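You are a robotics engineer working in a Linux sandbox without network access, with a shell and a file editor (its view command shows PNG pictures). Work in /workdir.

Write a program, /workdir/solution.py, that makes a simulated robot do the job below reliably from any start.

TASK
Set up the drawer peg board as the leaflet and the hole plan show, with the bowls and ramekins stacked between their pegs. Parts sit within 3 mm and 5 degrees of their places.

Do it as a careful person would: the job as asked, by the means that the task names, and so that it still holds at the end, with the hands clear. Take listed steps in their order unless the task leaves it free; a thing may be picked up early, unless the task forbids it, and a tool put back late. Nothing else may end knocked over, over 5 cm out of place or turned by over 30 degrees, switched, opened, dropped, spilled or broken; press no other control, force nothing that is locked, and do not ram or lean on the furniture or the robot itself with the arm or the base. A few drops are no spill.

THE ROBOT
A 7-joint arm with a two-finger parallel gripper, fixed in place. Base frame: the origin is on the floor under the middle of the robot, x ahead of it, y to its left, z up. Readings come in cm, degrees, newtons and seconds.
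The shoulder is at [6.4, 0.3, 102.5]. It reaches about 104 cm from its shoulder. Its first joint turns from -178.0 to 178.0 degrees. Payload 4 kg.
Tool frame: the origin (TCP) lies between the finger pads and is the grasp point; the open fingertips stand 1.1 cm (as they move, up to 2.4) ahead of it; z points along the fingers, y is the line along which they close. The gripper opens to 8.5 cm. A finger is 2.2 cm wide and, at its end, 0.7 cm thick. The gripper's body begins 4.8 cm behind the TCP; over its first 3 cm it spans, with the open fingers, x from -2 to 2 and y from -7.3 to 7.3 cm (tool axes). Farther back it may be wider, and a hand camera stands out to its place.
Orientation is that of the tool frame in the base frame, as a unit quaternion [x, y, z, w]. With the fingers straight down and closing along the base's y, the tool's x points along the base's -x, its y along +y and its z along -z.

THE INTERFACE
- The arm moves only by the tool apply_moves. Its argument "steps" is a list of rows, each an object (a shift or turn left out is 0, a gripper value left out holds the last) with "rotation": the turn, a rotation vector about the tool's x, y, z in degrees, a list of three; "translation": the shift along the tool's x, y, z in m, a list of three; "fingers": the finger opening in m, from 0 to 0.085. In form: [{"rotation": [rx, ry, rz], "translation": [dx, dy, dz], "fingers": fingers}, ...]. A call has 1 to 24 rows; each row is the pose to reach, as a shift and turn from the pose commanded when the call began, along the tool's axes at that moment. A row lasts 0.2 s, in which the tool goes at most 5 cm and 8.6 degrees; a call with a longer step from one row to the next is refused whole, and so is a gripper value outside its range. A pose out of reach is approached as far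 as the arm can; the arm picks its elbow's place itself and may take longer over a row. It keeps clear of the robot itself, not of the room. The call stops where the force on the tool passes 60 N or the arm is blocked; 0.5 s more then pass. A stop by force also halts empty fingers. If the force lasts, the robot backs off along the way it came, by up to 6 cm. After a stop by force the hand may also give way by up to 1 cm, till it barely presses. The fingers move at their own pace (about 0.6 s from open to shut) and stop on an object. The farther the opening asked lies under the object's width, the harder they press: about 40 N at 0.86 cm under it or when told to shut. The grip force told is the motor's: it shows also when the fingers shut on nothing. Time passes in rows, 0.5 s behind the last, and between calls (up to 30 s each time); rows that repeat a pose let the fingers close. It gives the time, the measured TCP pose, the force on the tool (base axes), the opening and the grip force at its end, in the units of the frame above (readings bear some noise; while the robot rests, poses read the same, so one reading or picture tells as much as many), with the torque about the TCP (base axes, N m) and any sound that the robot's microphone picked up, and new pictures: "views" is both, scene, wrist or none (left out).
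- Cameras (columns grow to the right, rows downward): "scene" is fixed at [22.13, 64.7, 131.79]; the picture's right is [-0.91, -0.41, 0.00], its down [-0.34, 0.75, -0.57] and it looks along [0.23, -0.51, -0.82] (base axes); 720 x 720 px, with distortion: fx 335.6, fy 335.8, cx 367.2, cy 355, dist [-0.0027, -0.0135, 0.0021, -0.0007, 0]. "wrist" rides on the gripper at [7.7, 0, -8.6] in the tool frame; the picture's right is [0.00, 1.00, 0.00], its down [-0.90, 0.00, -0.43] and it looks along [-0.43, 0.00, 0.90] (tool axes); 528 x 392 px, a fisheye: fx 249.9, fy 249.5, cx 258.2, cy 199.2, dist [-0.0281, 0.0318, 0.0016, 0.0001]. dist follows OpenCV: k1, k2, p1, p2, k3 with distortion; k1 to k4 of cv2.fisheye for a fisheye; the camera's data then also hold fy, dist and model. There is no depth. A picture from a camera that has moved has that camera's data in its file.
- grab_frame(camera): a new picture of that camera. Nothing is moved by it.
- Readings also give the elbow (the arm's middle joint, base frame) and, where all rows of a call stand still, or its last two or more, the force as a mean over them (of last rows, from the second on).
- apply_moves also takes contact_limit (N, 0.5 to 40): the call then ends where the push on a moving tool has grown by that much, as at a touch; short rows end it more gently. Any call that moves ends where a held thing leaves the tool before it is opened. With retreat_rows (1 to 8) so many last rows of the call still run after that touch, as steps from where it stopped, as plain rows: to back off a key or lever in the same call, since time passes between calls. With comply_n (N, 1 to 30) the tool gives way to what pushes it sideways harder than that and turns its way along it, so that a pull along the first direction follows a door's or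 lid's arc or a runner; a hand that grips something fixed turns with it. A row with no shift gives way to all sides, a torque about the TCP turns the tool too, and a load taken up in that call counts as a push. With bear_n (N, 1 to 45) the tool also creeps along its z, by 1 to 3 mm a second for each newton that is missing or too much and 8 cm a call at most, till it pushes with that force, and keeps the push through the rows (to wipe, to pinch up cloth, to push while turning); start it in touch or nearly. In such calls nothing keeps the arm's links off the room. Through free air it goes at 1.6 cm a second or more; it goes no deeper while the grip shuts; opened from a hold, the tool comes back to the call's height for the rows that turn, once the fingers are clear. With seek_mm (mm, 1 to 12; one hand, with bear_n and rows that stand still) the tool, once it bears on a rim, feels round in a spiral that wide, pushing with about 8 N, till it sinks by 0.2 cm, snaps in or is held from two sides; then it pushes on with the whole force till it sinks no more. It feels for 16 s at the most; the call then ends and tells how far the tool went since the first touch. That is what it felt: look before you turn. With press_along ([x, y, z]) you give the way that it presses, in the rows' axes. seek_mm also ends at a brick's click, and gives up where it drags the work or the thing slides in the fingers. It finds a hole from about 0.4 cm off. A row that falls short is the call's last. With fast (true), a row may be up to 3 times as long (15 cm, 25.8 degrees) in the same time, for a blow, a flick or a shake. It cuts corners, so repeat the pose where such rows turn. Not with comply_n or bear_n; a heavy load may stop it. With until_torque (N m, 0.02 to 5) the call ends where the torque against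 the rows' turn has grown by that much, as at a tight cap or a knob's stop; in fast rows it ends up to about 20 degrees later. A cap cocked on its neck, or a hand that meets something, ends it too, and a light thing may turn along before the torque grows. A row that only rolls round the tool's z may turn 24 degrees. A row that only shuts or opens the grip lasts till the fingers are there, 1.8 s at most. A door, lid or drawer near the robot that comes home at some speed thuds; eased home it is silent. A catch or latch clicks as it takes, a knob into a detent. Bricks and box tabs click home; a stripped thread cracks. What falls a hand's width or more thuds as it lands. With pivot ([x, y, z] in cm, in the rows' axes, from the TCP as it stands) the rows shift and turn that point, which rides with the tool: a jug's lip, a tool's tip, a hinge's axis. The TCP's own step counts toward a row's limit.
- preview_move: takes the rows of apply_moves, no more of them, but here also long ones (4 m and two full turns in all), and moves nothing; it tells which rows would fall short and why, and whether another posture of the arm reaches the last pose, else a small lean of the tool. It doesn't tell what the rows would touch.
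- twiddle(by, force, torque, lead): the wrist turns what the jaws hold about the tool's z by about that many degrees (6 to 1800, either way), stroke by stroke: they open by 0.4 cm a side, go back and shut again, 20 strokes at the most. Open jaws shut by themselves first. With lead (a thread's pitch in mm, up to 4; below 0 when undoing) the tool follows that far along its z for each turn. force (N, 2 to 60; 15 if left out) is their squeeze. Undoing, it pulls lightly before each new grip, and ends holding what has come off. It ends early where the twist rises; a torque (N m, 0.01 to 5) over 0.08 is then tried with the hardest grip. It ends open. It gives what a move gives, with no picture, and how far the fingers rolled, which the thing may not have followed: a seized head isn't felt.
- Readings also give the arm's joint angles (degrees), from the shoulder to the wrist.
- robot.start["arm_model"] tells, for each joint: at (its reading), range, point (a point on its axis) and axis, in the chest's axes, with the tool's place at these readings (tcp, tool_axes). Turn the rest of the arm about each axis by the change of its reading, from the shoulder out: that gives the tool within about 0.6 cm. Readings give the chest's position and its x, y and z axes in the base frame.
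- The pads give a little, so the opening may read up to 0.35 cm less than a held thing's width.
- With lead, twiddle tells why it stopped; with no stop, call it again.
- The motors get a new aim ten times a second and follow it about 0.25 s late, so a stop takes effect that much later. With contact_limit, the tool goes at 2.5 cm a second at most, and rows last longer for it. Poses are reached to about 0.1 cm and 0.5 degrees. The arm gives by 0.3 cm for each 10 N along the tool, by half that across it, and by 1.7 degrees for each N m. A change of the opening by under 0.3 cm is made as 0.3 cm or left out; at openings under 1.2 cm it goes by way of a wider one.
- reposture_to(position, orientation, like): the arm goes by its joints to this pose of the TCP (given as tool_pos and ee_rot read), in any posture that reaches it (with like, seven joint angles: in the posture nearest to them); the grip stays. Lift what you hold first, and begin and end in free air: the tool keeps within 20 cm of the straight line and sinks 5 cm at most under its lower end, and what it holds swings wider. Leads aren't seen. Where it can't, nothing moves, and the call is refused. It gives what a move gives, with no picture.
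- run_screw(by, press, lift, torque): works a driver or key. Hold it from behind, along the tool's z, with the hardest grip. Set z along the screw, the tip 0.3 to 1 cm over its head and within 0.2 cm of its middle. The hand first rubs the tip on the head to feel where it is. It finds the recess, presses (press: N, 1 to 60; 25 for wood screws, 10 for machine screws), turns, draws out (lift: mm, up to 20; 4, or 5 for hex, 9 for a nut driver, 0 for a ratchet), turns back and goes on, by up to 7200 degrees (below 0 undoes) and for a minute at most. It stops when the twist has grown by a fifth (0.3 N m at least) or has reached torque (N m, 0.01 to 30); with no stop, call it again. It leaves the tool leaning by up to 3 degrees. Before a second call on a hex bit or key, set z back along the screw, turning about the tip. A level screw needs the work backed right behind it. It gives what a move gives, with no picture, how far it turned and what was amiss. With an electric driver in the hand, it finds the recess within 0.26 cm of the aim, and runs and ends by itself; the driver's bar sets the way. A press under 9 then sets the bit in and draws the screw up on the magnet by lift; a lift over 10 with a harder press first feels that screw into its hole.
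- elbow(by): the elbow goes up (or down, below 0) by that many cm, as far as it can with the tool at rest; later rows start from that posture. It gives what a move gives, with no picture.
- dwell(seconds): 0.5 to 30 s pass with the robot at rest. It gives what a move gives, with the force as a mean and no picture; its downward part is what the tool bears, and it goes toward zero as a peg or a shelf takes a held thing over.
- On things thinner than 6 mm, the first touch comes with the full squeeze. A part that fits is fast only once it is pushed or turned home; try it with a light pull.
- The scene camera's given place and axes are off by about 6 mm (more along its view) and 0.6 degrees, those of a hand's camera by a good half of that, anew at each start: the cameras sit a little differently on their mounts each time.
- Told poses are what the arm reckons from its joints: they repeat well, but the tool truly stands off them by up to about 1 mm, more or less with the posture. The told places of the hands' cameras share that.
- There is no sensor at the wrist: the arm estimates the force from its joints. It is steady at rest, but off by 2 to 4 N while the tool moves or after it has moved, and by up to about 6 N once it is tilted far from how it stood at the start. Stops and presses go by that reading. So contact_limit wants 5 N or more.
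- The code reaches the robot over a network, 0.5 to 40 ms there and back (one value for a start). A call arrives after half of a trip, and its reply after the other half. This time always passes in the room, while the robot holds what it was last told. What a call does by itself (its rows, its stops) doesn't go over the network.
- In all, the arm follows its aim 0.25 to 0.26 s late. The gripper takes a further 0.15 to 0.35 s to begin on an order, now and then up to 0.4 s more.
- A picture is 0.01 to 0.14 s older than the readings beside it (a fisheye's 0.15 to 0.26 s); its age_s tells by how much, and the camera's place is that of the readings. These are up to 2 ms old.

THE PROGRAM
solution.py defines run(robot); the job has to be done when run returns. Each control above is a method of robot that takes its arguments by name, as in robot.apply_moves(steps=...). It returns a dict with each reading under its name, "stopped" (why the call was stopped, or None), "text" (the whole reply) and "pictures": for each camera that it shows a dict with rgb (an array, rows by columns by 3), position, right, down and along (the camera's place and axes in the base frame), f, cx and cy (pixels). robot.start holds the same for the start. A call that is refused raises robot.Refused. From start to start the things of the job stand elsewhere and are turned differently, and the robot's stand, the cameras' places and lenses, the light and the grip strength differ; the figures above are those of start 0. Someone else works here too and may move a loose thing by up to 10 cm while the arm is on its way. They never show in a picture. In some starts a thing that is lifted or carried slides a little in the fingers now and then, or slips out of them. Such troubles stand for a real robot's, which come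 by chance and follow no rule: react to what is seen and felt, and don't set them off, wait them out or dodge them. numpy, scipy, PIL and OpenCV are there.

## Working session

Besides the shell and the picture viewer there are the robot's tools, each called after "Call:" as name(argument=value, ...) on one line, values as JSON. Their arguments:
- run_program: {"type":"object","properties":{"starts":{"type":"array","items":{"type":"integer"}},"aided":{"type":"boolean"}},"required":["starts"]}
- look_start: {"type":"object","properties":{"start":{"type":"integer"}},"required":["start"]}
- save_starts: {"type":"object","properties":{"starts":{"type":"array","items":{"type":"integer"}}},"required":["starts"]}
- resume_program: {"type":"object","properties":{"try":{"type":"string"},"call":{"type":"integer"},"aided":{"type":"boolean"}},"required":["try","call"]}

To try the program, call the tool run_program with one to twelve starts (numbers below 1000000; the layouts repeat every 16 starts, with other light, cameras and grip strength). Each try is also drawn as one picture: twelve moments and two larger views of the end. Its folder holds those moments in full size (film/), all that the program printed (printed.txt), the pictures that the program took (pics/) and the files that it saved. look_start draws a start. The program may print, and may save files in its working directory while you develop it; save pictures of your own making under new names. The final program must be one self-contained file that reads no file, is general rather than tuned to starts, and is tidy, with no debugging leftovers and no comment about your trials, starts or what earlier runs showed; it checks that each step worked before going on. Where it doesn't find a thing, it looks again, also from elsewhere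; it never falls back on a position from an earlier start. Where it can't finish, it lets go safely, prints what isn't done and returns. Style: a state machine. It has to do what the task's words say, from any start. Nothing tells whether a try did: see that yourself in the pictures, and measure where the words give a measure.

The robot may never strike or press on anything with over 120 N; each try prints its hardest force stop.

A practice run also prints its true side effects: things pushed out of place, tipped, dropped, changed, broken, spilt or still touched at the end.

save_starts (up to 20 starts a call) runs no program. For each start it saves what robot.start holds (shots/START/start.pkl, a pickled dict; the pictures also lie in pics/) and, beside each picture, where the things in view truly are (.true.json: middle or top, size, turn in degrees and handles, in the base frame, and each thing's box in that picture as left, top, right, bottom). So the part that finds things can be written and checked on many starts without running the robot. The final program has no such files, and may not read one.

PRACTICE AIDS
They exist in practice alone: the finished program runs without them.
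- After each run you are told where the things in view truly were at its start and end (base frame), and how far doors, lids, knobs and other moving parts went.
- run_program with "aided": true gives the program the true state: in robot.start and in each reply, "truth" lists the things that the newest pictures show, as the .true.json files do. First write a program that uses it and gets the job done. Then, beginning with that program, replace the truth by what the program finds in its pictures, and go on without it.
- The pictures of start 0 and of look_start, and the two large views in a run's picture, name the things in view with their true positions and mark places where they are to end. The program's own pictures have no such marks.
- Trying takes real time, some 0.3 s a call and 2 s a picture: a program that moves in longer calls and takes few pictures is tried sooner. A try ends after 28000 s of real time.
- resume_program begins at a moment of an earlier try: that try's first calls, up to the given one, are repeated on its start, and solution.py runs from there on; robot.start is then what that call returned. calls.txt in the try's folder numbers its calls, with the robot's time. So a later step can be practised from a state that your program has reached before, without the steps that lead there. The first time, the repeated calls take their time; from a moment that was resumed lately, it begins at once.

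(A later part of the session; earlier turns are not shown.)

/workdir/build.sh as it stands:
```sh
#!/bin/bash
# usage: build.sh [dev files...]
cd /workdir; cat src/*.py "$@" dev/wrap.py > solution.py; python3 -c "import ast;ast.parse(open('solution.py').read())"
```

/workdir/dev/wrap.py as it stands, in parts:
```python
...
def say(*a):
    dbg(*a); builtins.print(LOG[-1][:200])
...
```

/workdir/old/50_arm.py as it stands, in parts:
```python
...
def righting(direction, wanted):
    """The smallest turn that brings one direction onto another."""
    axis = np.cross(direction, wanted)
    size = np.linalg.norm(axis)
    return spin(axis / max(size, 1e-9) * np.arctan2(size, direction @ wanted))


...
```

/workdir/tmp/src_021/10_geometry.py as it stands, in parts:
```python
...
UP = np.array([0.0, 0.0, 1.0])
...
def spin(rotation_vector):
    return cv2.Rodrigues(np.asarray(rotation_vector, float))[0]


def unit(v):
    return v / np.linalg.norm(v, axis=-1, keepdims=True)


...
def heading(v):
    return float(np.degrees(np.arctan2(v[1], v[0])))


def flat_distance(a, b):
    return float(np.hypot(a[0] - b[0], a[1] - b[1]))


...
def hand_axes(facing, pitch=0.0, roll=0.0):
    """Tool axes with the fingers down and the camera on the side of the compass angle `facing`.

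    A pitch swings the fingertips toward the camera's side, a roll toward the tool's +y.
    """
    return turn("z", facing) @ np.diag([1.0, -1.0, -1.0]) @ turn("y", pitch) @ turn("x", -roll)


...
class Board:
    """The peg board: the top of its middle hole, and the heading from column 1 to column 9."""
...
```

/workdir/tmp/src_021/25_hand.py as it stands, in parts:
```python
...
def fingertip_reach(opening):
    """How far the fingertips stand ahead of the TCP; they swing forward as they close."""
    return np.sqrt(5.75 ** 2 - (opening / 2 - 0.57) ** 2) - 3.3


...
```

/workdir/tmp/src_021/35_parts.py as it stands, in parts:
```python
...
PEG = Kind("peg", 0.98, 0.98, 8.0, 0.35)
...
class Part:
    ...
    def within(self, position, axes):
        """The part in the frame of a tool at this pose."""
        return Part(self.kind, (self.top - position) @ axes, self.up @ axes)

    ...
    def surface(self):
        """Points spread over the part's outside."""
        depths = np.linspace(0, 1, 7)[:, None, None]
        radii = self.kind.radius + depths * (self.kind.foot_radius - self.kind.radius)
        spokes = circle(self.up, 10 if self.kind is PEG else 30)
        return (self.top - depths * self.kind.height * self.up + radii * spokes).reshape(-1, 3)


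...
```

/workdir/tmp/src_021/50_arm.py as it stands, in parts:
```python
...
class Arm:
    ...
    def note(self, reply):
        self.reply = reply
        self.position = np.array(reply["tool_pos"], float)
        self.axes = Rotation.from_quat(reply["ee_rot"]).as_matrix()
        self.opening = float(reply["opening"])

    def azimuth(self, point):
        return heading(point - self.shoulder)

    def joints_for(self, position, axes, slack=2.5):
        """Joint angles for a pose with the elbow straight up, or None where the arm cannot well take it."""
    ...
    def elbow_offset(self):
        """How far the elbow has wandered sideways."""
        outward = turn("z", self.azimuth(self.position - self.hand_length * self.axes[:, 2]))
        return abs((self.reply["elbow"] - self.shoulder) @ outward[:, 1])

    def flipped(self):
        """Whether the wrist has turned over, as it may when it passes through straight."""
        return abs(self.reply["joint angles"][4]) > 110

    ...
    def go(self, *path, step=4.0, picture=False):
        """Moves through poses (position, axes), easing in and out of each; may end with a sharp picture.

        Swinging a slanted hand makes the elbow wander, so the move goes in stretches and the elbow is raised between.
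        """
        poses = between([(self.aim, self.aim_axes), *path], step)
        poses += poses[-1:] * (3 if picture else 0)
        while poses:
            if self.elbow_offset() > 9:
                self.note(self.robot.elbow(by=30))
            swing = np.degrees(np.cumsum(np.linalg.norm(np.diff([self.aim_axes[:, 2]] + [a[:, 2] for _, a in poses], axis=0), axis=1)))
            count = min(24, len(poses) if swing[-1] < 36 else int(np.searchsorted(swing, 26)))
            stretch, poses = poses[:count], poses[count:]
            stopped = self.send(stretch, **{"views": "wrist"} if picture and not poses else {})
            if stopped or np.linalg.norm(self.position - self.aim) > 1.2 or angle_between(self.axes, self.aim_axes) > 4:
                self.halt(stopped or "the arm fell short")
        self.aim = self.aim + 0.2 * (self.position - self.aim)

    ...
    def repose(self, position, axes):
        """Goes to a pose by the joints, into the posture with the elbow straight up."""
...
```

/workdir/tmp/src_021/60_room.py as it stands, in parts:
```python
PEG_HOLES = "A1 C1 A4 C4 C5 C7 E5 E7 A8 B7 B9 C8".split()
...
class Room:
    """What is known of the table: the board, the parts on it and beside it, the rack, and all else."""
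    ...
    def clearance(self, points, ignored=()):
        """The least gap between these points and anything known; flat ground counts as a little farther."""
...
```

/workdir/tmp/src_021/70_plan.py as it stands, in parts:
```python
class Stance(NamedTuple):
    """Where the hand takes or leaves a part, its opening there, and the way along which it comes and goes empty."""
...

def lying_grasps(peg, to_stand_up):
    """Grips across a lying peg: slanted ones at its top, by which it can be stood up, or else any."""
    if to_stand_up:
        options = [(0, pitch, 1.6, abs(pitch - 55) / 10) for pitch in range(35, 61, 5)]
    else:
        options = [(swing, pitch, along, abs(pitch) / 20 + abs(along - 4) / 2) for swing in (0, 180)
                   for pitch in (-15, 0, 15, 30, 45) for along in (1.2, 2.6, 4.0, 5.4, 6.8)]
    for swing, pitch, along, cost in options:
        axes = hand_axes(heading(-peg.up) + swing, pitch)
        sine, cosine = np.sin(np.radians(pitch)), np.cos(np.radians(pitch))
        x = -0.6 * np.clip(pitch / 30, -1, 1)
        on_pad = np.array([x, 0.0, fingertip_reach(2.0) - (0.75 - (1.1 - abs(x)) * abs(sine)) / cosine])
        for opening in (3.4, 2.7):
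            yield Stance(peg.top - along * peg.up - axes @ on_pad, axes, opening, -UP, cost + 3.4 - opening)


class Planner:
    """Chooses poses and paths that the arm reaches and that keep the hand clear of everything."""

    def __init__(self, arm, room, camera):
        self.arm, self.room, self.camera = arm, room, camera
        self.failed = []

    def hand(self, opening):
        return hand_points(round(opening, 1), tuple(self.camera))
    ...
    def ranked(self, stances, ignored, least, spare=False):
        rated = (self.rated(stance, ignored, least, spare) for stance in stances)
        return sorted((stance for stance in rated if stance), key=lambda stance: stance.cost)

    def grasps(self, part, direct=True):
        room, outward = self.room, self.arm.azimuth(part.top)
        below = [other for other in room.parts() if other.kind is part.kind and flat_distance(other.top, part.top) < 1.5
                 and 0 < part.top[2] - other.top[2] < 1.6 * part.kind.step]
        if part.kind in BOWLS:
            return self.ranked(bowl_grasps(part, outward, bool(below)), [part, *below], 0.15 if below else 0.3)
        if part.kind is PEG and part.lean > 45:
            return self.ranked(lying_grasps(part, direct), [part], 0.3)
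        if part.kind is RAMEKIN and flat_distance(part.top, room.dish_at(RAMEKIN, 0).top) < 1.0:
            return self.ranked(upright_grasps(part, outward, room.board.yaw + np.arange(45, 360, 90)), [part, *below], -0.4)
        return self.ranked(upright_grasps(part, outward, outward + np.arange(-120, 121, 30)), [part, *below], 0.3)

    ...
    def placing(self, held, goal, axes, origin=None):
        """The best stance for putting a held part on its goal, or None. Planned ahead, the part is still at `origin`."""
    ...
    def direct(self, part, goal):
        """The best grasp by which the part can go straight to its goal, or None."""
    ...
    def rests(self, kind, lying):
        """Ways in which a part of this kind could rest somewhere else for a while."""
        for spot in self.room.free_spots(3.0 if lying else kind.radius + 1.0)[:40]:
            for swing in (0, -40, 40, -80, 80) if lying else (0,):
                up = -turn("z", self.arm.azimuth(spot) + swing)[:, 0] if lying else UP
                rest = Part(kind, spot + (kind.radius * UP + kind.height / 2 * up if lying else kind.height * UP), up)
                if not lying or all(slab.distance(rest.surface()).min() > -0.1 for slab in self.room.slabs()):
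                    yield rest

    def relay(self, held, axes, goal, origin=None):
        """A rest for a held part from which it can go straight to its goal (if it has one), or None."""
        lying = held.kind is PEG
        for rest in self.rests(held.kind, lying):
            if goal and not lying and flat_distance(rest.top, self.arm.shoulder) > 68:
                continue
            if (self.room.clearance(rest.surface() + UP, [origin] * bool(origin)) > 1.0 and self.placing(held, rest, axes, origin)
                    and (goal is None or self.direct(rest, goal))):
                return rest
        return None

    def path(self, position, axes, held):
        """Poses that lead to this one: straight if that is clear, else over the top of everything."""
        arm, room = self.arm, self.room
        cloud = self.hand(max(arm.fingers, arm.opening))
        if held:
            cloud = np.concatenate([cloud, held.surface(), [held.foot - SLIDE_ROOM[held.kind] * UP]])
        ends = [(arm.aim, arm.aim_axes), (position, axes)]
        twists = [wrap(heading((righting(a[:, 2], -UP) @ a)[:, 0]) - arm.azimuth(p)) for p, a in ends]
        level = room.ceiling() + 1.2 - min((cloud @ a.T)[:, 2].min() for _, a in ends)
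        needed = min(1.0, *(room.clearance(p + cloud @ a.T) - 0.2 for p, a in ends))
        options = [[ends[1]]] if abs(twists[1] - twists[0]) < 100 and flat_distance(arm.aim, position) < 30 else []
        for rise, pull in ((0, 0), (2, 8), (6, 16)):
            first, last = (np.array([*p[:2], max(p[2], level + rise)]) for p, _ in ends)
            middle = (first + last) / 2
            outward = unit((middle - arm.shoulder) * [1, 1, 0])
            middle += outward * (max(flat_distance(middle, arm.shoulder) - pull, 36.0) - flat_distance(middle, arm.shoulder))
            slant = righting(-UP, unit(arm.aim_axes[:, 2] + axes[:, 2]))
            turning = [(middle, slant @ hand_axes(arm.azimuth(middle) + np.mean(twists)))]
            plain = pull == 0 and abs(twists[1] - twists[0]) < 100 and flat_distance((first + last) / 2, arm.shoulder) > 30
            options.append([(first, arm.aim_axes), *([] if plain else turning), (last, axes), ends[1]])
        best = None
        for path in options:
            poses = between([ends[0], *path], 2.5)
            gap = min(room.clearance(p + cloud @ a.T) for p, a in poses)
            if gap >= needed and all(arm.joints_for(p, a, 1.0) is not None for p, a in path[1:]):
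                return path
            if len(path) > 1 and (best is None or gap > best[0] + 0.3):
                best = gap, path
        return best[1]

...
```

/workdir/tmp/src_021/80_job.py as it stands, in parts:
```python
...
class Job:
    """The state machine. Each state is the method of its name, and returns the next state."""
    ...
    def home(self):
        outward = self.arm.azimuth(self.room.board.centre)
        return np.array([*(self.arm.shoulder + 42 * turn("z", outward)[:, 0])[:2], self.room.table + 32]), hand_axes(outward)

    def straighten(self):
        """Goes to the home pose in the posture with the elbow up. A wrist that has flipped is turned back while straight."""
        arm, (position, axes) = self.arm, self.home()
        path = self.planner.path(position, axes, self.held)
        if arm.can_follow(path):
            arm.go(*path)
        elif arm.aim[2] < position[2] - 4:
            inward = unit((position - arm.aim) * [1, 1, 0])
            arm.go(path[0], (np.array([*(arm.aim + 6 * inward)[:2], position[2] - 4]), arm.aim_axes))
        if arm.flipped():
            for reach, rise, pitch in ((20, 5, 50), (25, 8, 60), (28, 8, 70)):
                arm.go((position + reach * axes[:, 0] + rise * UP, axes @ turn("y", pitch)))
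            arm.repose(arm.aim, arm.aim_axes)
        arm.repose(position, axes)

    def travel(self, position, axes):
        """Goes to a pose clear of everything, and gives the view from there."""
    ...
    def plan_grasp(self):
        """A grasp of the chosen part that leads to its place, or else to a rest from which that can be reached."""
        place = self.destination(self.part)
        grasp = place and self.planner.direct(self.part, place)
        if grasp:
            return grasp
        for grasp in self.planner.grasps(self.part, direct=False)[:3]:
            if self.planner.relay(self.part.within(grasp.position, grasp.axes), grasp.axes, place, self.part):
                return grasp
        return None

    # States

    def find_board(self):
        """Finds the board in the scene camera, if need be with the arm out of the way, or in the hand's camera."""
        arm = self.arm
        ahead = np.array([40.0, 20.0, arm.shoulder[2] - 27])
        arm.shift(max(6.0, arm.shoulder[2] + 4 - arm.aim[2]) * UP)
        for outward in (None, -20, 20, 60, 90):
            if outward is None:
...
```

View /workdir/tmp/z.png

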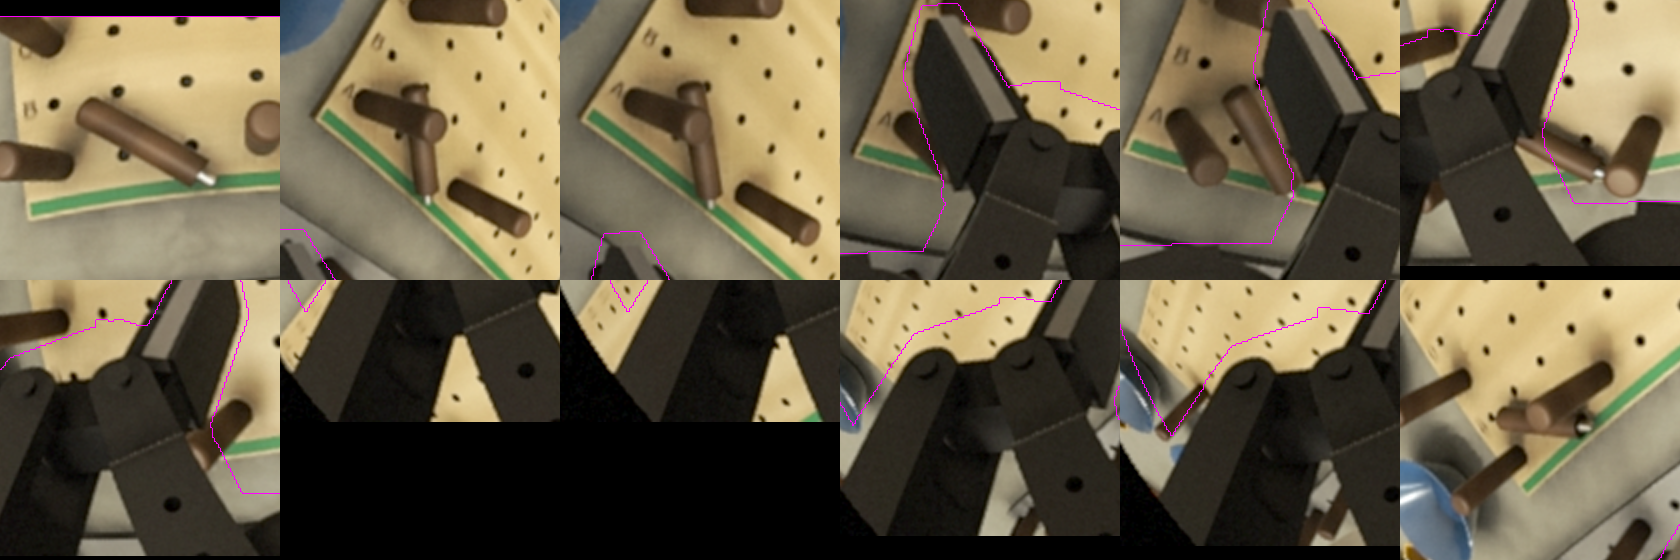

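```bash
cd /workdir && python3 - <<'E'
def sub(p,old,new):
    s=open(p).read(); assert s.count(old)==1,(p,old,s.count(old)); open(p,'w').write(s.replace(old,new))
def between(p,a,b,new):
    s=open(p).read(); i=s.index(a); k=s.index(b,i); open(p,'w').write(s[:i]+new+s[k:])
between('src/70_plan.py','def lying_grasps','class Planner','''def lying_grasps(peg, swings, pitches, rolls, alongs, liked, openings=(3.4, 2.7)):
    """Grips across a lying peg, so far `along` it from its top. Those nearest the `liked` pitch cost least."""
    for swing, pitch, roll, along, opening in product(swings, pitches, rolls, alongs, openings):
        level = hand_axes(heading(-peg.up) + swing, pitch)
        axes = spin(np.radians(roll) * peg.up) @ level
        sine, cosine = np.sin(np.radians(pitch)), np.cos(np.radians(pitch))
        x = -0.6 * np.clip(pitch / 30, -1, 1)
        on_pad = np.array([x, 0.0, fingertip_reach(2.0) - (0.75 - 0.03 * abs(roll) - (1.1 - abs(x)) * abs(sine)) / cosine])
        cost = abs(pitch - liked) / 15 + abs(roll) / 6 + abs(along - 4) / 2 + 3.4 - opening
        yield Stance(peg.top - along * peg.up - axes @ on_pad, axes, opening, -UP, cost)


''')
sub('src/70_plan.py','''        if part.kind is PEG and part.lean > 45:
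            return self.ranked(lying_grasps(part, direct), [part], 0.3)
''','''        if part.kind is PEG and part.lean > 45 and direct:
            return self.ranked(lying_grasps(part, [0], range(35, 61, 5), [0], [1.6], 55), [part], 0.3)
        if part.kind is PEG and part.lean > 45:
            plain = lying_grasps(part, (0, 180), range(-15, 46, 15), [0], np.linspace(1.2, 6.8, 5), 0)
            tight = lying_grasps(part, (0, 180), range(-30, 61, 10), (0, -12, 12), np.linspace(0.1, 7.9, 13), 0, [2.7])
            return self.ranked(plain, [part], 0.3) or self.ranked(tight, [part], 0.1)
''')
sub('src/70_plan.py','(0, -40, 40, -80, 80) if lying','(0, -40, 40, -80, 80, -130, 130, 180) if lying')
between('src/70_plan.py','    def relay(','    def path(','''    def relay(self, held, axes, goal, origin=None):
        """A rest for a held part from which it can easily go straight to its goal (if it has one), or None."""
        lying, options = held.kind is PEG, []
        for rest in self.rests(held.kind, lying):
            if goal and not lying and flat_distance(rest.top, self.arm.shoulder) > 68:
                continue
            stance = self.room.clearance(rest.surface() + UP, [origin] * bool(origin)) > 1.0 and self.placing(held, rest, axes, origin)
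            grasp = stance and (self.direct(rest, goal) if goal else stance)
            if grasp:
                options.append((stance.cost + grasp.cost + 0.1 * len(options), rest))
            if len(options) == (1 if origin else 8):
                break
        return min(options, key=lambda option: option[0])[1] if options else None

''')
between('src/80_job.py','        for grasp in self.planner.grasps(self.part, direct=False)[:3]:','    # States','''        for goal, grasp in product((place, None), self.planner.grasps(self.part, direct=False)[:3]):
            if self.planner.relay(self.part.within(grasp.position, grasp.axes), grasp.axes, goal, self.part):
                return grasp
        return None

''')
between('src/80_job.py','        if arm.flipped():\n','        arm.repose(position, axes)\n\n    def travel','''        if arm.flipped():
            arm.go((position, axes))
            arm.unflip()
''')
sub('src/50_arm.py','if self.elbow_offset() > 9:','if self.elbow_offset() > (9 if abs(self.reply["joint angles"][5]) > 20 else 25):')
open('src/50_arm.py','a').write('''
    def unflip(self):
        """Swings the hand about the wrist until that is straight, where it can be turned back on the spot."""
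        for _ in range(2):
            self.note(self.robot.elbow(by=30))
            wrist = self.position - self.hand_length * self.axes[:, 2]
            swing = Rotation.from_matrix(righting(self.axes[:, 2], unit(wrist - self.reply["elbow"]))).as_rotvec()
            arc = [spin(part * swing) @ self.axes for part in (0.25, 0.5, 0.75, 1.0)]
            self.go(*[(wrist + self.hand_length * axes[:, 2], axes) for axes in arc])
        self.repose(self.aim, self.aim_axes)
''')
sub('src/80_job.py','"""Goes to the home pose in the posture with the elbow up. A wrist that has flipped is turned back while straight."""','"""Goes to the home pose, in the posture with the elbow up."""')
E
cat > dev/e9.py <<'E'
def run(robot):
    j=Job(robot); arm=j.arm
    j.room=Room(Board([47.8,31.6,75.5],-44)); j.room.seated=set(PEG_HOLES)
    j.planner=Planner(arm,j.room,np.array([7.7,0,-8.6])); arm.fingers=0.0
    say(arm.reply['joint angles'])
    try: j.straighten()
    except (Halted,robot.Refused) as e: say('trouble',e)
    say(arm.reply['joint angles'])
E
./build.sh dev/e9.py; sed -n 296,306p runs/021_start210/calls.txt | cut -c1-120
```

```text
296 577.2 s apply_moves
297 581.2 s elbow
298 582.5 s apply_moves
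299 586.8 s elbow
300 588.5 s apply_moves
301 588.5 s preview_move
302 590.7 s apply_moves
303 592.4 s apply_moves
304 594.2 s elbow
305 595.7 s apply_moves
306 597.4 s elbow
```

Call:
resume_program(try="021_start210", call=300, aided=true)

```text
start 210: the program ran to its end; ended at 617 s after 17 calls; force stops 0; side effects: pb peg5 is still touched; picture: runs/022_start210/film.png
truly, at the start (base frame, cm): drawer peg board middle [47.7, 31.4, 74.7], turned -44.0 degrees; drawer peg middle [14.9, 36.4, 78.9], turned -42.0 degrees; drawer peg middle [18.0, 33.6, 78.9], turned -42.0 degrees; drawer peg middle [21.1, 30.7, 78.9], turned -42.0 degrees; drawer peg middle [24.2, 27.9, 78.9], turned -42.0 degrees; drawer peg middle [27.3, 25.1, 78.9], turned -42.0 degrees; drawer peg middle [30.4, 22.3, 78.9], turned -42.0 degrees; drawer peg middle [33.5, 19.4, 78.9], turned -42.0 degrees; drawer peg middle [36.6, 16.6, 78.9], turned -42.0 degrees; drawer peg middle [39.7, 13.8, 78.9], turned -42.0 degrees; drawer peg middle [42.8, 11.0, 78.9], turned -42.0 degrees; drawer peg middle [46.0, 8.1, 78.9], turned -42.0 degrees; drawer peg middle [49.1, 5.3, 78.9], turned -42.0 degrees; blue dessert bowl middle [23.3, 47.2, 76.6], turned -54.0 degrees; blue dessert bowl middle [34.2, 57.3, 76.6], turned 41.0 degrees; teal dip bowl middle [60.5, 8.8, 76.0], turned -45.0 degrees
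truly, at the end (base frame, cm): drawer peg board middle [47.7, 31.4, 74.7], turned -44.0 degrees; drawer peg middle [49.5, 21.1, 76.5], turned -118.0 degrees; drawer peg middle [51.0, 23.2, 79.0], turned -112.0 degrees; drawer peg middle [36.4, 42.7, 79.0], turned -106.0 degrees; drawer peg middle [30.8, 36.9, 79.0], turned -98.0 degrees; drawer peg middle [53.5, 37.3, 79.0], turned -62.0 degrees; drawer peg middle [63.2, 50.5, 132.4], turned -93.0 degrees; drawer peg middle [39.5, 28.6, 79.0], turned 28.0 degrees; drawer peg middle [45.1, 34.3, 79.0], turned 4.0 degrees; drawer peg middle [48.0, 31.6, 79.0], turned -49.0 degrees; drawer peg middle [53.7, 26.0, 79.0], turned 5.0 degrees; drawer peg middle [59.3, 31.8, 79.0], turned 7.0 degrees; drawer peg middle [51.0, 17.5, 79.0], turned -34.0 degrees; blue dessert bowl middle [23.3, 47.2, 76.6], turned -54.0 degrees; blue dessert bowl middle [34.2, 57.3, 76.6], turned 41.0 degrees; teal dip bowl middle [60.5, 8.8, 76.0], turned -45.0 degrees
[18.3, 24.7, -3.8, 118.9, -116.4, -36.0, 65.2]
trouble it found no way there; nothing moved
[13.2, 19.0, -33.8, 84.3, -138.5, -0.7, 141.2]
```

Call:
resume_program(try="018_start2", call=290, aided=true)

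```text
start 2: the program ran to its end; ended at 558 s after 14 calls; force stops 0; side effects: pb dish0 is still touched; picture: runs/023_start2/film.png
truly, at the start (base frame, cm): drawer peg board middle [47.7, 31.4, 74.7], turned -44.0 degrees; drawer peg middle [14.9, 36.4, 78.9], turned -42.0 degrees; drawer peg middle [18.0, 33.6, 78.9], turned -42.0 degrees; drawer peg middle [21.1, 30.7, 78.9], turned -42.0 degrees; drawer peg middle [24.2, 27.9, 78.9], turned -42.0 degrees; drawer peg middle [27.3, 25.1, 78.9], turned -42.0 degrees; drawer peg middle [30.4, 22.3, 78.9], turned -42.0 degrees; drawer peg middle [33.5, 19.4, 78.9], turned -42.0 degrees; drawer peg middle [36.6, 16.6, 78.9], turned -42.0 degrees; drawer peg middle [39.7, 13.8, 78.9], turned -42.0 degrees; drawer peg middle [42.8, 11.0, 78.9], turned -42.0 degrees; drawer peg middle [46.0, 8.1, 78.9], turned -42.0 degrees; drawer peg middle [49.1, 5.3, 78.9], turned -42.0 degrees; blue dessert bowl middle [23.3, 47.2, 76.6], turned -54.0 degrees; blue dessert bowl middle [34.2, 57.3, 76.6], turned 41.0 degrees; teal dip bowl middle [60.5, 8.8, 76.0], turned -45.0 degrees
truly, at the end (base frame, cm): drawer peg board middle [47.7, 31.4, 74.7], turned -44.0 degrees; drawer peg middle [56.6, 23.3, 79.0], turned -133.0 degrees; drawer peg middle [56.7, 17.6, 79.0], turned -137.0 degrees; drawer peg middle [36.4, 42.7, 79.0], turned -121.0 degrees; drawer peg middle [30.8, 36.9, 79.0], turned -99.0 degrees; drawer peg middle [50.9, 23.2, 79.0], turned -61.0 degrees; drawer peg middle [45.0, 34.3, 79.0], turned 21.0 degrees; drawer peg middle [39.5, 28.5, 79.0], turned 28.0 degrees; drawer peg middle [47.9, 31.6, 79.0], turned -55.0 degrees; drawer peg middle [53.7, 26.1, 79.0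], turned -4.0 degrees; drawer peg middle [53.5, 37.4, 79.0], turned 2.0 degrees; drawer peg middle [59.2, 31.8, 79.0], turned 7.0 degrees; drawer peg middle [51.0, 17.5, 79.0], turned -34.0 degrees; blue dessert bowl middle [37.9, 35.6, 78.1], turned -154.0 degrees; blue dessert bowl middle [37.9, 35.5, 79.2], turned -67.0 degrees; teal dip bowl middle [70.4, 43.7, 129.6], turned -40.0 degrees
[14.8, 20.0, 7.6, 122.9, 143.5, -5.4, -53.4]
trouble it found no way there; nothing moved
[43.1, 15.4, 8.0, 86.3, 131.1, 0.4, -128.8]
```

```bash
cd /workdir && cat > dev/e9.py <<'E'
def run(robot):
    j=Job(robot); arm=j.arm
    j.room=Room(Board([47.8,31.6,75.5],-44)); j.room.seated=set(PEG_HOLES)
    j.planner=Planner(arm,j.room,np.array([7.7,0,-8.6])); arm.fingers=0.0
    try: j.straighten()
    except (Halted,robot.Refused) as e: say('trouble',e)
    say(arm.reply['joint angles'], 'like', arm.joints_for(arm.aim,arm.aim_axes,0.5))
    def attempt(name,p,a,like):
        try:
            arm.note(robot.reposture_to(position=p.tolist(),orientation=Rotation.from_matrix(a).as_quat().tolist(),**({} if like is None else dict(like=list(map(float,like)))))); arm.aim,arm.aim_axes=p,a
            say(name,'ok',arm.reply['joint angles']); return True
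        except robot.Refused as e: say(name,'refused',e)
    attempt('same',arm.aim,arm.aim_axes,arm.reply['joint angles'])
    for k in range(4):
        q=np.array(arm.reply['joint angles']); d=np.clip(q[4],-45,45); q[4]-=d; q[6]+=d
        attempt('step',arm.aim,arm.aim_axes,q)
    p,a=j.home(); attempt('home',p,a,arm.joints_for(p,a))
E
./build.sh dev/e9.py
```

```text
(no output)
```

Call:
resume_program(try="018_start2", call=290, aided=true)

```text
start 2: the program ran to its end; ended at 571 s after 20 calls; force stops 0; side effects: pb dish0 is still touched; picture: runs/024_start2/film.png
truly, at the start (base frame, cm): drawer peg board middle [47.7, 31.4, 74.7], turned -44.0 degrees; drawer peg middle [14.9, 36.4, 78.9], turned -42.0 degrees; drawer peg middle [18.0, 33.6, 78.9], turned -42.0 degrees; drawer peg middle [21.1, 30.7, 78.9], turned -42.0 degrees; drawer peg middle [24.2, 27.9, 78.9], turned -42.0 degrees; drawer peg middle [27.3, 25.1, 78.9], turned -42.0 degrees; drawer peg middle [30.4, 22.3, 78.9], turned -42.0 degrees; drawer peg middle [33.5, 19.4, 78.9], turned -42.0 degrees; drawer peg middle [36.6, 16.6, 78.9], turned -42.0 degrees; drawer peg middle [39.7, 13.8, 78.9], turned -42.0 degrees; drawer peg middle [42.8, 11.0, 78.9], turned -42.0 degrees; drawer peg middle [46.0, 8.1, 78.9], turned -42.0 degrees; drawer peg middle [49.1, 5.3, 78.9], turned -42.0 degrees; blue dessert bowl middle [23.3, 47.2, 76.6], turned -54.0 degrees; blue dessert bowl middle [34.2, 57.3, 76.6], turned 41.0 degrees; teal dip bowl middle [60.5, 8.8, 76.0], turned -45.0 degrees
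truly, at the end (base frame, cm): drawer peg board middle [47.7, 31.4, 74.7], turned -44.0 degrees; drawer peg middle [56.6, 23.3, 79.0], turned -133.0 degrees; drawer peg middle [56.7, 17.6, 79.0], turned -137.0 degrees; drawer peg middle [36.4, 42.7, 79.0], turned -121.0 degrees; drawer peg middle [30.8, 36.9, 79.0], turned -99.0 degrees; drawer peg middle [50.9, 23.2, 79.0], turned -61.0 degrees; drawer peg middle [45.0, 34.3, 79.0], turned 21.0 degrees; drawer peg middle [39.5, 28.5, 79.0], turned 28.0 degrees; drawer peg middle [47.9, 31.6, 79.0], turned -55.0 degrees; drawer peg middle [53.7, 26.1, 79.0], turned -4.0 degrees; drawer peg middle [53.5, 37.4, 79.0], turned 2.0 degrees; drawer peg middle [59.2, 31.8, 79.0], turned 7.0 degrees; drawer peg middle [51.0, 17.5, 79.0], turned -34.0 degrees; blue dessert bowl middle [37.9, 35.6, 78.1], turned -154.0 degrees; blue dessert bowl middle [37.9, 35.5, 79.2], turned -67.0 degrees; teal dip bowl middle [70.2, 43.5, 129.8], turned -40.0 degrees
trouble it found no way there; nothing moved
[44.1, 15.4, 9.2, 86.3, 122.1, 0.5, -120.2] like [37.8  15.16  0.   86.44 -0.   -0.21  3.58]
same ok [44.1, 15.4, 9.2, 86.3, 122.1, 0.5, -120.2]
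step ok [44.1, 15.4, 9.2, 86.3, 122.1, 0.5, -120.2]
step ok [44.1, 15.4, 9.2, 86.3, 122.1, 0.5, -120.2]
step ok [44.1, 15.4, 9.2, 86.3, 122.1, 0.5, -120.2]
step ok [44.1, 15.4, 9.2, 86.3, 122.1, 0.5, -120.2]
home refused it found no way there; nothing moved
```

```bash
cd /workdir && python3 - <<'E'
p='src/50_arm.py'; s=open(p).read(); i=s.index("    def unflip")
s=s[:i]+'''    def unflip(self):
        """Swings the hand about the wrist until that is straight, and bends it down again the right way round."""
        wrist = self.position - self.hand_length * self.axes[:, 2]
        swing = Rotation.from_matrix(righting(self.axes[:, 2], unit(wrist - self.reply["elbow"]))).as_rotvec()
        arc = [spin(part * swing) @ self.axes for part in (0.25, 0.5, 0.75, 1.0)]
        self.go(*[(wrist + self.hand_length * axes[:, 2], axes) for axes in arc])
        bent = hand_axes(self.azimuth(wrist), 50)
        self.repose(wrist + self.hand_length * bent[:, 2], bent)
'''
open(p,'w').write(s)
E
cat > dev/e9.py <<'E'
def run(robot):
    j=Job(robot); arm=j.arm
    j.room=Room(Board([47.8,31.6,75.5],-44)); j.room.seated=set(PEG_HOLES)
    j.planner=Planner(arm,j.room,np.array([7.7,0,-8.6])); arm.fingers=0.0
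    say(arm.reply['joint angles'])
    try: j.straighten()
    except (Halted,robot.Refused) as e: say('trouble',e)
    say(arm.reply['joint angles'])
E
./build.sh dev/e9.py
```

```text
(no output)
```

Call:
resume_program(try="021_start210", call=300, aided=true)

```text
start 210: the program ran to its end; ended at 604 s after 12 calls; force stops 0; side effects: pb peg5 is still touched; picture: runs/025_start210/film.png
truly, at the start (base frame, cm): drawer peg board middle [47.7, 31.4, 74.7], turned -44.0 degrees; drawer peg middle [14.9, 36.4, 78.9], turned -42.0 degrees; drawer peg middle [18.0, 33.6, 78.9], turned -42.0 degrees; drawer peg middle [21.1, 30.7, 78.9], turned -42.0 degrees; drawer peg middle [24.2, 27.9, 78.9], turned -42.0 degrees; drawer peg middle [27.3, 25.1, 78.9], turned -42.0 degrees; drawer peg middle [30.4, 22.3, 78.9], turned -42.0 degrees; drawer peg middle [33.5, 19.4, 78.9], turned -42.0 degrees; drawer peg middle [36.6, 16.6, 78.9], turned -42.0 degrees; drawer peg middle [39.7, 13.8, 78.9], turned -42.0 degrees; drawer peg middle [42.8, 11.0, 78.9], turned -42.0 degrees; drawer peg middle [46.0, 8.1, 78.9], turned -42.0 degrees; drawer peg middle [49.1, 5.3, 78.9], turned -42.0 degrees; blue dessert bowl middle [23.3, 47.2, 76.6], turned -54.0 degrees; blue dessert bowl middle [34.2, 57.3, 76.6], turned 41.0 degrees; teal dip bowl middle [60.5, 8.8, 76.0], turned -45.0 degrees
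truly, at the end (base frame, cm): drawer peg board middle [47.7, 31.4, 74.7], turned -44.0 degrees; drawer peg middle [49.5, 21.1, 76.5], turned -118.0 degrees; drawer peg middle [51.0, 23.2, 79.0], turned -112.0 degrees; drawer peg middle [36.4, 42.7, 79.0], turned -106.0 degrees; drawer peg middle [30.8, 36.9, 79.0], turned -98.0 degrees; drawer peg middle [53.5, 37.3, 79.0], turned -62.0 degrees; drawer peg middle [61.4, 52.0, 133.0], turned -88.0 degrees; drawer peg middle [39.5, 28.6, 79.0], turned 28.0 degrees; drawer peg middle [45.1, 34.3, 79.0], turned 4.0 degrees; drawer peg middle [48.0, 31.6, 79.0], turned -49.0 degrees; drawer peg middle [53.7, 26.0, 79.0], turned 5.0 degrees; drawer peg middle [59.3, 31.8, 79.0], turned 7.0 degrees; drawer peg middle [51.0, 17.5, 79.0], turned -34.0 degrees; blue dessert bowl middle [23.3, 47.2, 76.6], turned -54.0 degrees; blue dessert bowl middle [34.2, 57.3, 76.6], turned 41.0 degrees; teal dip bowl middle [60.5, 8.8, 76.0], turned -45.0 degrees
[18.3, 24.7, -3.8, 118.9, -116.4, -36.0, 65.2]
trouble it found no way there; nothing moved
[5.9, 21.1, -44.9, 84.6, -140.7, 0.3, 142.4]
```

Call:
resume_program(try="018_start2", call=290, aided=true)

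```text
start 2: the program ran to its end; ended at 548 s after 11 calls; force stops 0; side effects: pb dish0 is still touched; picture: runs/026_start2/film.png
truly, at the start (base frame, cm): drawer peg board middle [47.7, 31.4, 74.7], turned -44.0 degrees; drawer peg middle [14.9, 36.4, 78.9], turned -42.0 degrees; drawer peg middle [18.0, 33.6, 78.9], turned -42.0 degrees; drawer peg middle [21.1, 30.7, 78.9], turned -42.0 degrees; drawer peg middle [24.2, 27.9, 78.9], turned -42.0 degrees; drawer peg middle [27.3, 25.1, 78.9], turned -42.0 degrees; drawer peg middle [30.4, 22.3, 78.9], turned -42.0 degrees; drawer peg middle [33.5, 19.4, 78.9], turned -42.0 degrees; drawer peg middle [36.6, 16.6, 78.9], turned -42.0 degrees; drawer peg middle [39.7, 13.8, 78.9], turned -42.0 degrees; drawer peg middle [42.8, 11.0, 78.9], turned -42.0 degrees; drawer peg middle [46.0, 8.1, 78.9], turned -42.0 degrees; drawer peg middle [49.1, 5.3, 78.9], turned -42.0 degrees; blue dessert bowl middle [23.3, 47.2, 76.6], turned -54.0 degrees; blue dessert bowl middle [34.2, 57.3, 76.6], turned 41.0 degrees; teal dip bowl middle [60.5, 8.8, 76.0], turned -45.0 degrees
truly, at the end (base frame, cm): drawer peg board middle [47.7, 31.4, 74.7], turned -44.0 degrees; drawer peg middle [56.6, 23.3, 79.0], turned -133.0 degrees; drawer peg middle [56.7, 17.6, 79.0], turned -137.0 degrees; drawer peg middle [36.4, 42.7, 79.0], turned -121.0 degrees; drawer peg middle [30.8, 36.9, 79.0], turned -99.0 degrees; drawer peg middle [50.9, 23.2, 79.0], turned -61.0 degrees; drawer peg middle [45.0, 34.3, 79.0], turned 21.0 degrees; drawer peg middle [39.5, 28.5, 79.0], turned 28.0 degrees; drawer peg middle [47.9, 31.6, 79.0], turned -55.0 degrees; drawer peg middle [53.7, 26.1, 79.0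], turned -4.0 degrees; drawer peg middle [53.5, 37.4, 79.0], turned 2.0 degrees; drawer peg middle [59.2, 31.8, 79.0], turned 7.0 degrees; drawer peg middle [51.0, 17.5, 79.0], turned -34.0 degrees; blue dessert bowl middle [37.9, 35.6, 78.1], turned -154.0 degrees; blue dessert bowl middle [37.9, 35.5, 79.2], turned -67.0 degrees; teal dip bowl middle [73.0, 38.5, 131.1], turned -48.0 degrees
[14.9, 20.0, 7.6, 122.9, 143.5, -5.4, -53.5]
trouble it found no way there; nothing moved
[65.6, 17.3, 39.3, 87.0, 144.1, 0.6, -142.8]
```

```bash
cd /workdir && python3 - <<'E'
p='src/50_arm.py'; s=open(p).read(); i=s.index("    def unflip")
s=s[:i]+'''    def unflip(self):
        """Carries the slightly bent hand round the line of the forearm, until the wrist is the right way round."""
        wrist = self.aim - self.hand_length * self.aim_axes[:, 2]
        for _ in range(9):
            twist, forearm, pointing = self.reply["joint angles"][4], unit(wrist - self.reply["elbow"]), self.aim_axes[:, 2]
            if abs(twist) > 20:
                aside = unit(pointing - (pointing @ forearm) * forearm)
                wanted = spin(np.radians(np.clip(twist, -40, 40)) * forearm) @ (0.8 * forearm + 0.6 * aside)
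                self.go((wrist + self.hand_length * wanted, righting(pointing, wanted) @ self.aim_axes))
'''
open(p,'w').write(s)
E
./build.sh dev/e9.py
```

```text
(no output)
```

Call:
resume_program(try="021_start210", call=300, aided=true)

```text
start 210: the program ran to its end; ended at 612 s after 12 calls; force stops 0; side effects: pb peg5 is still touched; picture: runs/027_start210/film.png
truly, at the start (base frame, cm): drawer peg board middle [47.7, 31.4, 74.7], turned -44.0 degrees; drawer peg middle [14.9, 36.4, 78.9], turned -42.0 degrees; drawer peg middle [18.0, 33.6, 78.9], turned -42.0 degrees; drawer peg middle [21.1, 30.7, 78.9], turned -42.0 degrees; drawer peg middle [24.2, 27.9, 78.9], turned -42.0 degrees; drawer peg middle [27.3, 25.1, 78.9], turned -42.0 degrees; drawer peg middle [30.4, 22.3, 78.9], turned -42.0 degrees; drawer peg middle [33.5, 19.4, 78.9], turned -42.0 degrees; drawer peg middle [36.6, 16.6, 78.9], turned -42.0 degrees; drawer peg middle [39.7, 13.8, 78.9], turned -42.0 degrees; drawer peg middle [42.8, 11.0, 78.9], turned -42.0 degrees; drawer peg middle [46.0, 8.1, 78.9], turned -42.0 degrees; drawer peg middle [49.1, 5.3, 78.9], turned -42.0 degrees; blue dessert bowl middle [23.3, 47.2, 76.6], turned -54.0 degrees; blue dessert bowl middle [34.2, 57.3, 76.6], turned 41.0 degrees; teal dip bowl middle [60.5, 8.8, 76.0], turned -45.0 degrees
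truly, at the end (base frame, cm): drawer peg board middle [47.7, 31.4, 74.7], turned -44.0 degrees; drawer peg middle [49.5, 21.1, 76.5], turned -118.0 degrees; drawer peg middle [51.0, 23.2, 79.0], turned -112.0 degrees; drawer peg middle [36.4, 42.7, 79.0], turned -106.0 degrees; drawer peg middle [30.8, 36.9, 79.0], turned -98.0 degrees; drawer peg middle [53.5, 37.3, 79.0], turned -62.0 degrees; drawer peg middle [41.1, 26.4, 102.4], turned -5.0 degrees; drawer peg middle [39.5, 28.6, 79.0], turned 28.0 degrees; drawer peg middle [45.1, 34.3, 79.0], turned 4.0 degrees; drawer peg middle [48.0, 31.6, 79.0], turned -49.0 degrees; drawer peg middle [53.7, 26.0, 79.0], turned 5.0 degrees; drawer peg middle [59.3, 31.8, 79.0], turned 7.0 degrees; drawer peg middle [51.0, 17.5, 79.0], turned -34.0 degrees; blue dessert bowl middle [23.3, 47.2, 76.6], turned -54.0 degrees; blue dessert bowl middle [34.2, 57.3, 76.6], turned 41.0 degrees; teal dip bowl middle [60.5, 8.8, 76.0], turned -45.0 degrees
[18.3, 24.7, -3.8, 118.9, -116.4, -36.0, 65.2]
[35.1, 15.6, -2.2, 85.5, 0.6, 78.7, 0.4]
```

Call:
resume_program(try="018_start2", call=290, aided=true)

```text
start 2: the program ran to its end; ended at 555 s after 11 calls; force stops 0; side effects: pb dish0 is still touched; picture: runs/028_start2/film.png
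truly, at the start (base frame, cm): drawer peg board middle [47.7, 31.4, 74.7], turned -44.0 degrees; drawer peg middle [14.9, 36.4, 78.9], turned -42.0 degrees; drawer peg middle [18.0, 33.6, 78.9], turned -42.0 degrees; drawer peg middle [21.1, 30.7, 78.9], turned -42.0 degrees; drawer peg middle [24.2, 27.9, 78.9], turned -42.0 degrees; drawer peg middle [27.3, 25.1, 78.9], turned -42.0 degrees; drawer peg middle [30.4, 22.3, 78.9], turned -42.0 degrees; drawer peg middle [33.5, 19.4, 78.9], turned -42.0 degrees; drawer peg middle [36.6, 16.6, 78.9], turned -42.0 degrees; drawer peg middle [39.7, 13.8, 78.9], turned -42.0 degrees; drawer peg middle [42.8, 11.0, 78.9], turned -42.0 degrees; drawer peg middle [46.0, 8.1, 78.9], turned -42.0 degrees; drawer peg middle [49.1, 5.3, 78.9], turned -42.0 degrees; blue dessert bowl middle [23.3, 47.2, 76.6], turned -54.0 degrees; blue dessert bowl middle [34.2, 57.3, 76.6], turned 41.0 degrees; teal dip bowl middle [60.5, 8.8, 76.0], turned -45.0 degrees
truly, at the end (base frame, cm): drawer peg board middle [47.7, 31.4, 74.7], turned -44.0 degrees; drawer peg middle [56.6, 23.3, 79.0], turned -133.0 degrees; drawer peg middle [56.7, 17.6, 79.0], turned -137.0 degrees; drawer peg middle [36.4, 42.7, 79.0], turned -121.0 degrees; drawer peg middle [30.8, 36.9, 79.0], turned -99.0 degrees; drawer peg middle [50.9, 23.2, 79.0], turned -61.0 degrees; drawer peg middle [45.0, 34.3, 79.0], turned 21.0 degrees; drawer peg middle [39.5, 28.5, 79.0], turned 28.0 degrees; drawer peg middle [47.9, 31.6, 79.0], turned -55.0 degrees; drawer peg middle [53.7, 26.1, 79.0], turned -4.0 degrees; drawer peg middle [53.5, 37.4, 79.0], turned 2.0 degrees; drawer peg middle [59.2, 31.8, 79.0], turned 7.0 degrees; drawer peg middle [51.0, 17.5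, 79.0], turned -34.0 degrees; blue dessert bowl middle [37.9, 35.6, 78.1], turned -154.0 degrees; blue dessert bowl middle [37.9, 35.5, 79.2], turned -67.0 degrees; teal dip bowl middle [40.9, 23.2, 100.2], turned -109.0 degrees
[14.8, 20.0, 7.6, 122.9, 143.5, -5.4, -53.5]
[36.6, 15.6, -0.1, 85.5, -0.2, 78.7, 0.8]
```

```bash
cd /workdir && cat runs/027*/log.txt runs/028*/log.txt | cut -c1-130
```

```text
[18.3, 24.7, -3.8, 118.9, -116.4, -36.0, 65.2]
  [1] preview_move {'stopped': None, 'text': 'every row is in reach', 'every row is in reach': ''}
  [2] apply_ n=8 t=590.6 p=[44.76, 16.53, 100.01] F=[0.6, -1.7, -0.3] op=1.97 q=[-9, 18, -51, 103, -151, -60, 136]   
  [3] apply_ n=6 t=592.3 p=[39.64, 25.33, 105.93] F=[-0.1, -0.6, -0.9] op=1.97 q=[-7, 32, -74, 84, -149, -86, 151]   
  [4] elbow n=0 t=594.2 p=[39.68, 25.36, 105.93] F=[-0.5, -0.8, -0.3] op=1.97 q=[8, 20, -41, 85, -167, -80, 168]   ['out of reach,
  [5] apply_ n=2 t=595.1 p=[39.68, 25.35, 105.93] F=[-0.5, -0.9, -0.3] op=1.97 q=[8, 20, -41, 85, -167, -80, 168]   
  [6] apply_ n=4 t=596.4 p=[49.92, 29.51, 111.54] F=[-2.6, -1.0, -0.4] op=1.97 q=[-4, 23, -62, 82, -145, -68, 158]   
  [7] elbow n=0 t=598.0 p=[49.85, 29.5, 111.57] F=[0.1, -1.2, -1.5] op=1.97 q=[11, 16, -36, 83, -160, -63, 168]   ['out of reach, 
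  [8] apply_ n=6 t=599.7 p=[62.89, 34.91, 118.82] F=[0.3, -0.8, -1.4] op=1.97 q=[10, 20, -38, 85, -129, -35, 146]   
  [9] apply_ n=6 t=601.4 p=[69.0, 31.85, 129.44] F=[0.0, -0.1, -2.2] op=1.97 q=[20, 17, -23, 85, -92, -30, 112]   
  [10] apply_ n=6 t=603.2 p=[69.46, 32.34, 141.62] F=[0.8, 0.1, -2.0] op=1.97 q=[21, 17, -21, 85, -52, -35, 76]   
  [11] apply_ n=6 t=604.9 p=[63.72, 40.29, 149.5] F=[1.4, 0.2, -1.5] op=1.97 q=[15, 18, -30, 85, -12, -37, 48]   
  [12] repost n=0 t=611.7 p=[39.7, 25.33, 106.03] F=[0.4, 0.3, -0.8] op=1.97 q=[35, 16, -2, 86, 1, 79, 0]   
[35.1, 15.6, -2.2, 85.5, 0.6, 78.7, 0.4]
[14.8, 20.0, 7.6, 122.9, 143.5, -5.4, -53.5]
  [1] preview_move {'stopped': None, 'text': 'every row is in reach', 'every row is in reach': ''}
  [2] apply_ n=12 t=535.5 p=[39.73, 25.36, 105.94] F=[0.7, 0.4, -1.5] op=0.44 q=[86, 30, 79, 87, 151, -87, -149]   
  [3] elbow n=0 t=537.5 p=[39.75, 25.35, 105.97] F=[-0.4, 0.4, -0.9] op=0.44 q=[67, 18, 41, 87, 168, -80, -167]   ['out of reach, 
  [4] apply_ n=2 t=538.5 p=[39.75, 25.36, 105.95] F=[-0.4, 0.4, -0.9] op=0.44 q=[67, 18, 41, 87, 168, -80, -167]   
  [5] apply_ n=4 t=539.9 p=[46.08, 34.28, 111.46] F=[0.2, -1.2, -2.1] op=0.44 q=[80, 19, 62, 85, 148, -68, -157]   
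  [6] elbow n=0 t=541.1 p=[46.01, 34.25, 111.42] F=[-0.3, -0.1, -2.4] op=0.44 q=[74, 16, 52, 85, 154, -65, -161]   ['out of reach,
  [7] apply_ n=6 t=542.9 p=[54.15, 45.69, 118.5] F=[-2.0, -1.2, -3.6] op=0.44 q=[67, 18, 42, 87, 127, -38, -143]   
  [8] apply_ n=6 t=544.6 p=[53.35, 52.18, 129.48] F=[-0.8, 0.1, -5.2] op=0.44 q=[58, 16, 29, 86, 91, -34, -112]   
  [9] apply_ n=6 t=546.3 p=[54.47, 52.22, 141.68] F=[-1.1, -0.3, -5.5] op=0.44 q=[56, 16, 26, 86, 53, -37, -80]   
  [10] apply_ n=6 t=548.1 p=[60.45, 44.54, 149.59] F=[0.3, -0.4, -5.5] op=0.44 q=[63, 17, 36, 86, 14, -38, -52]   
  [11] repost n=0 t=555.0 p=[39.75, 25.46, 106.0] F=[-0.1, 0.3, -1.0] op=0.44 q=[37, 16, 0, 86, 0, 79, 1]   
[36.6, 15.6, -0.1, 85.5, -0.2, 78.7, 0.8]
```

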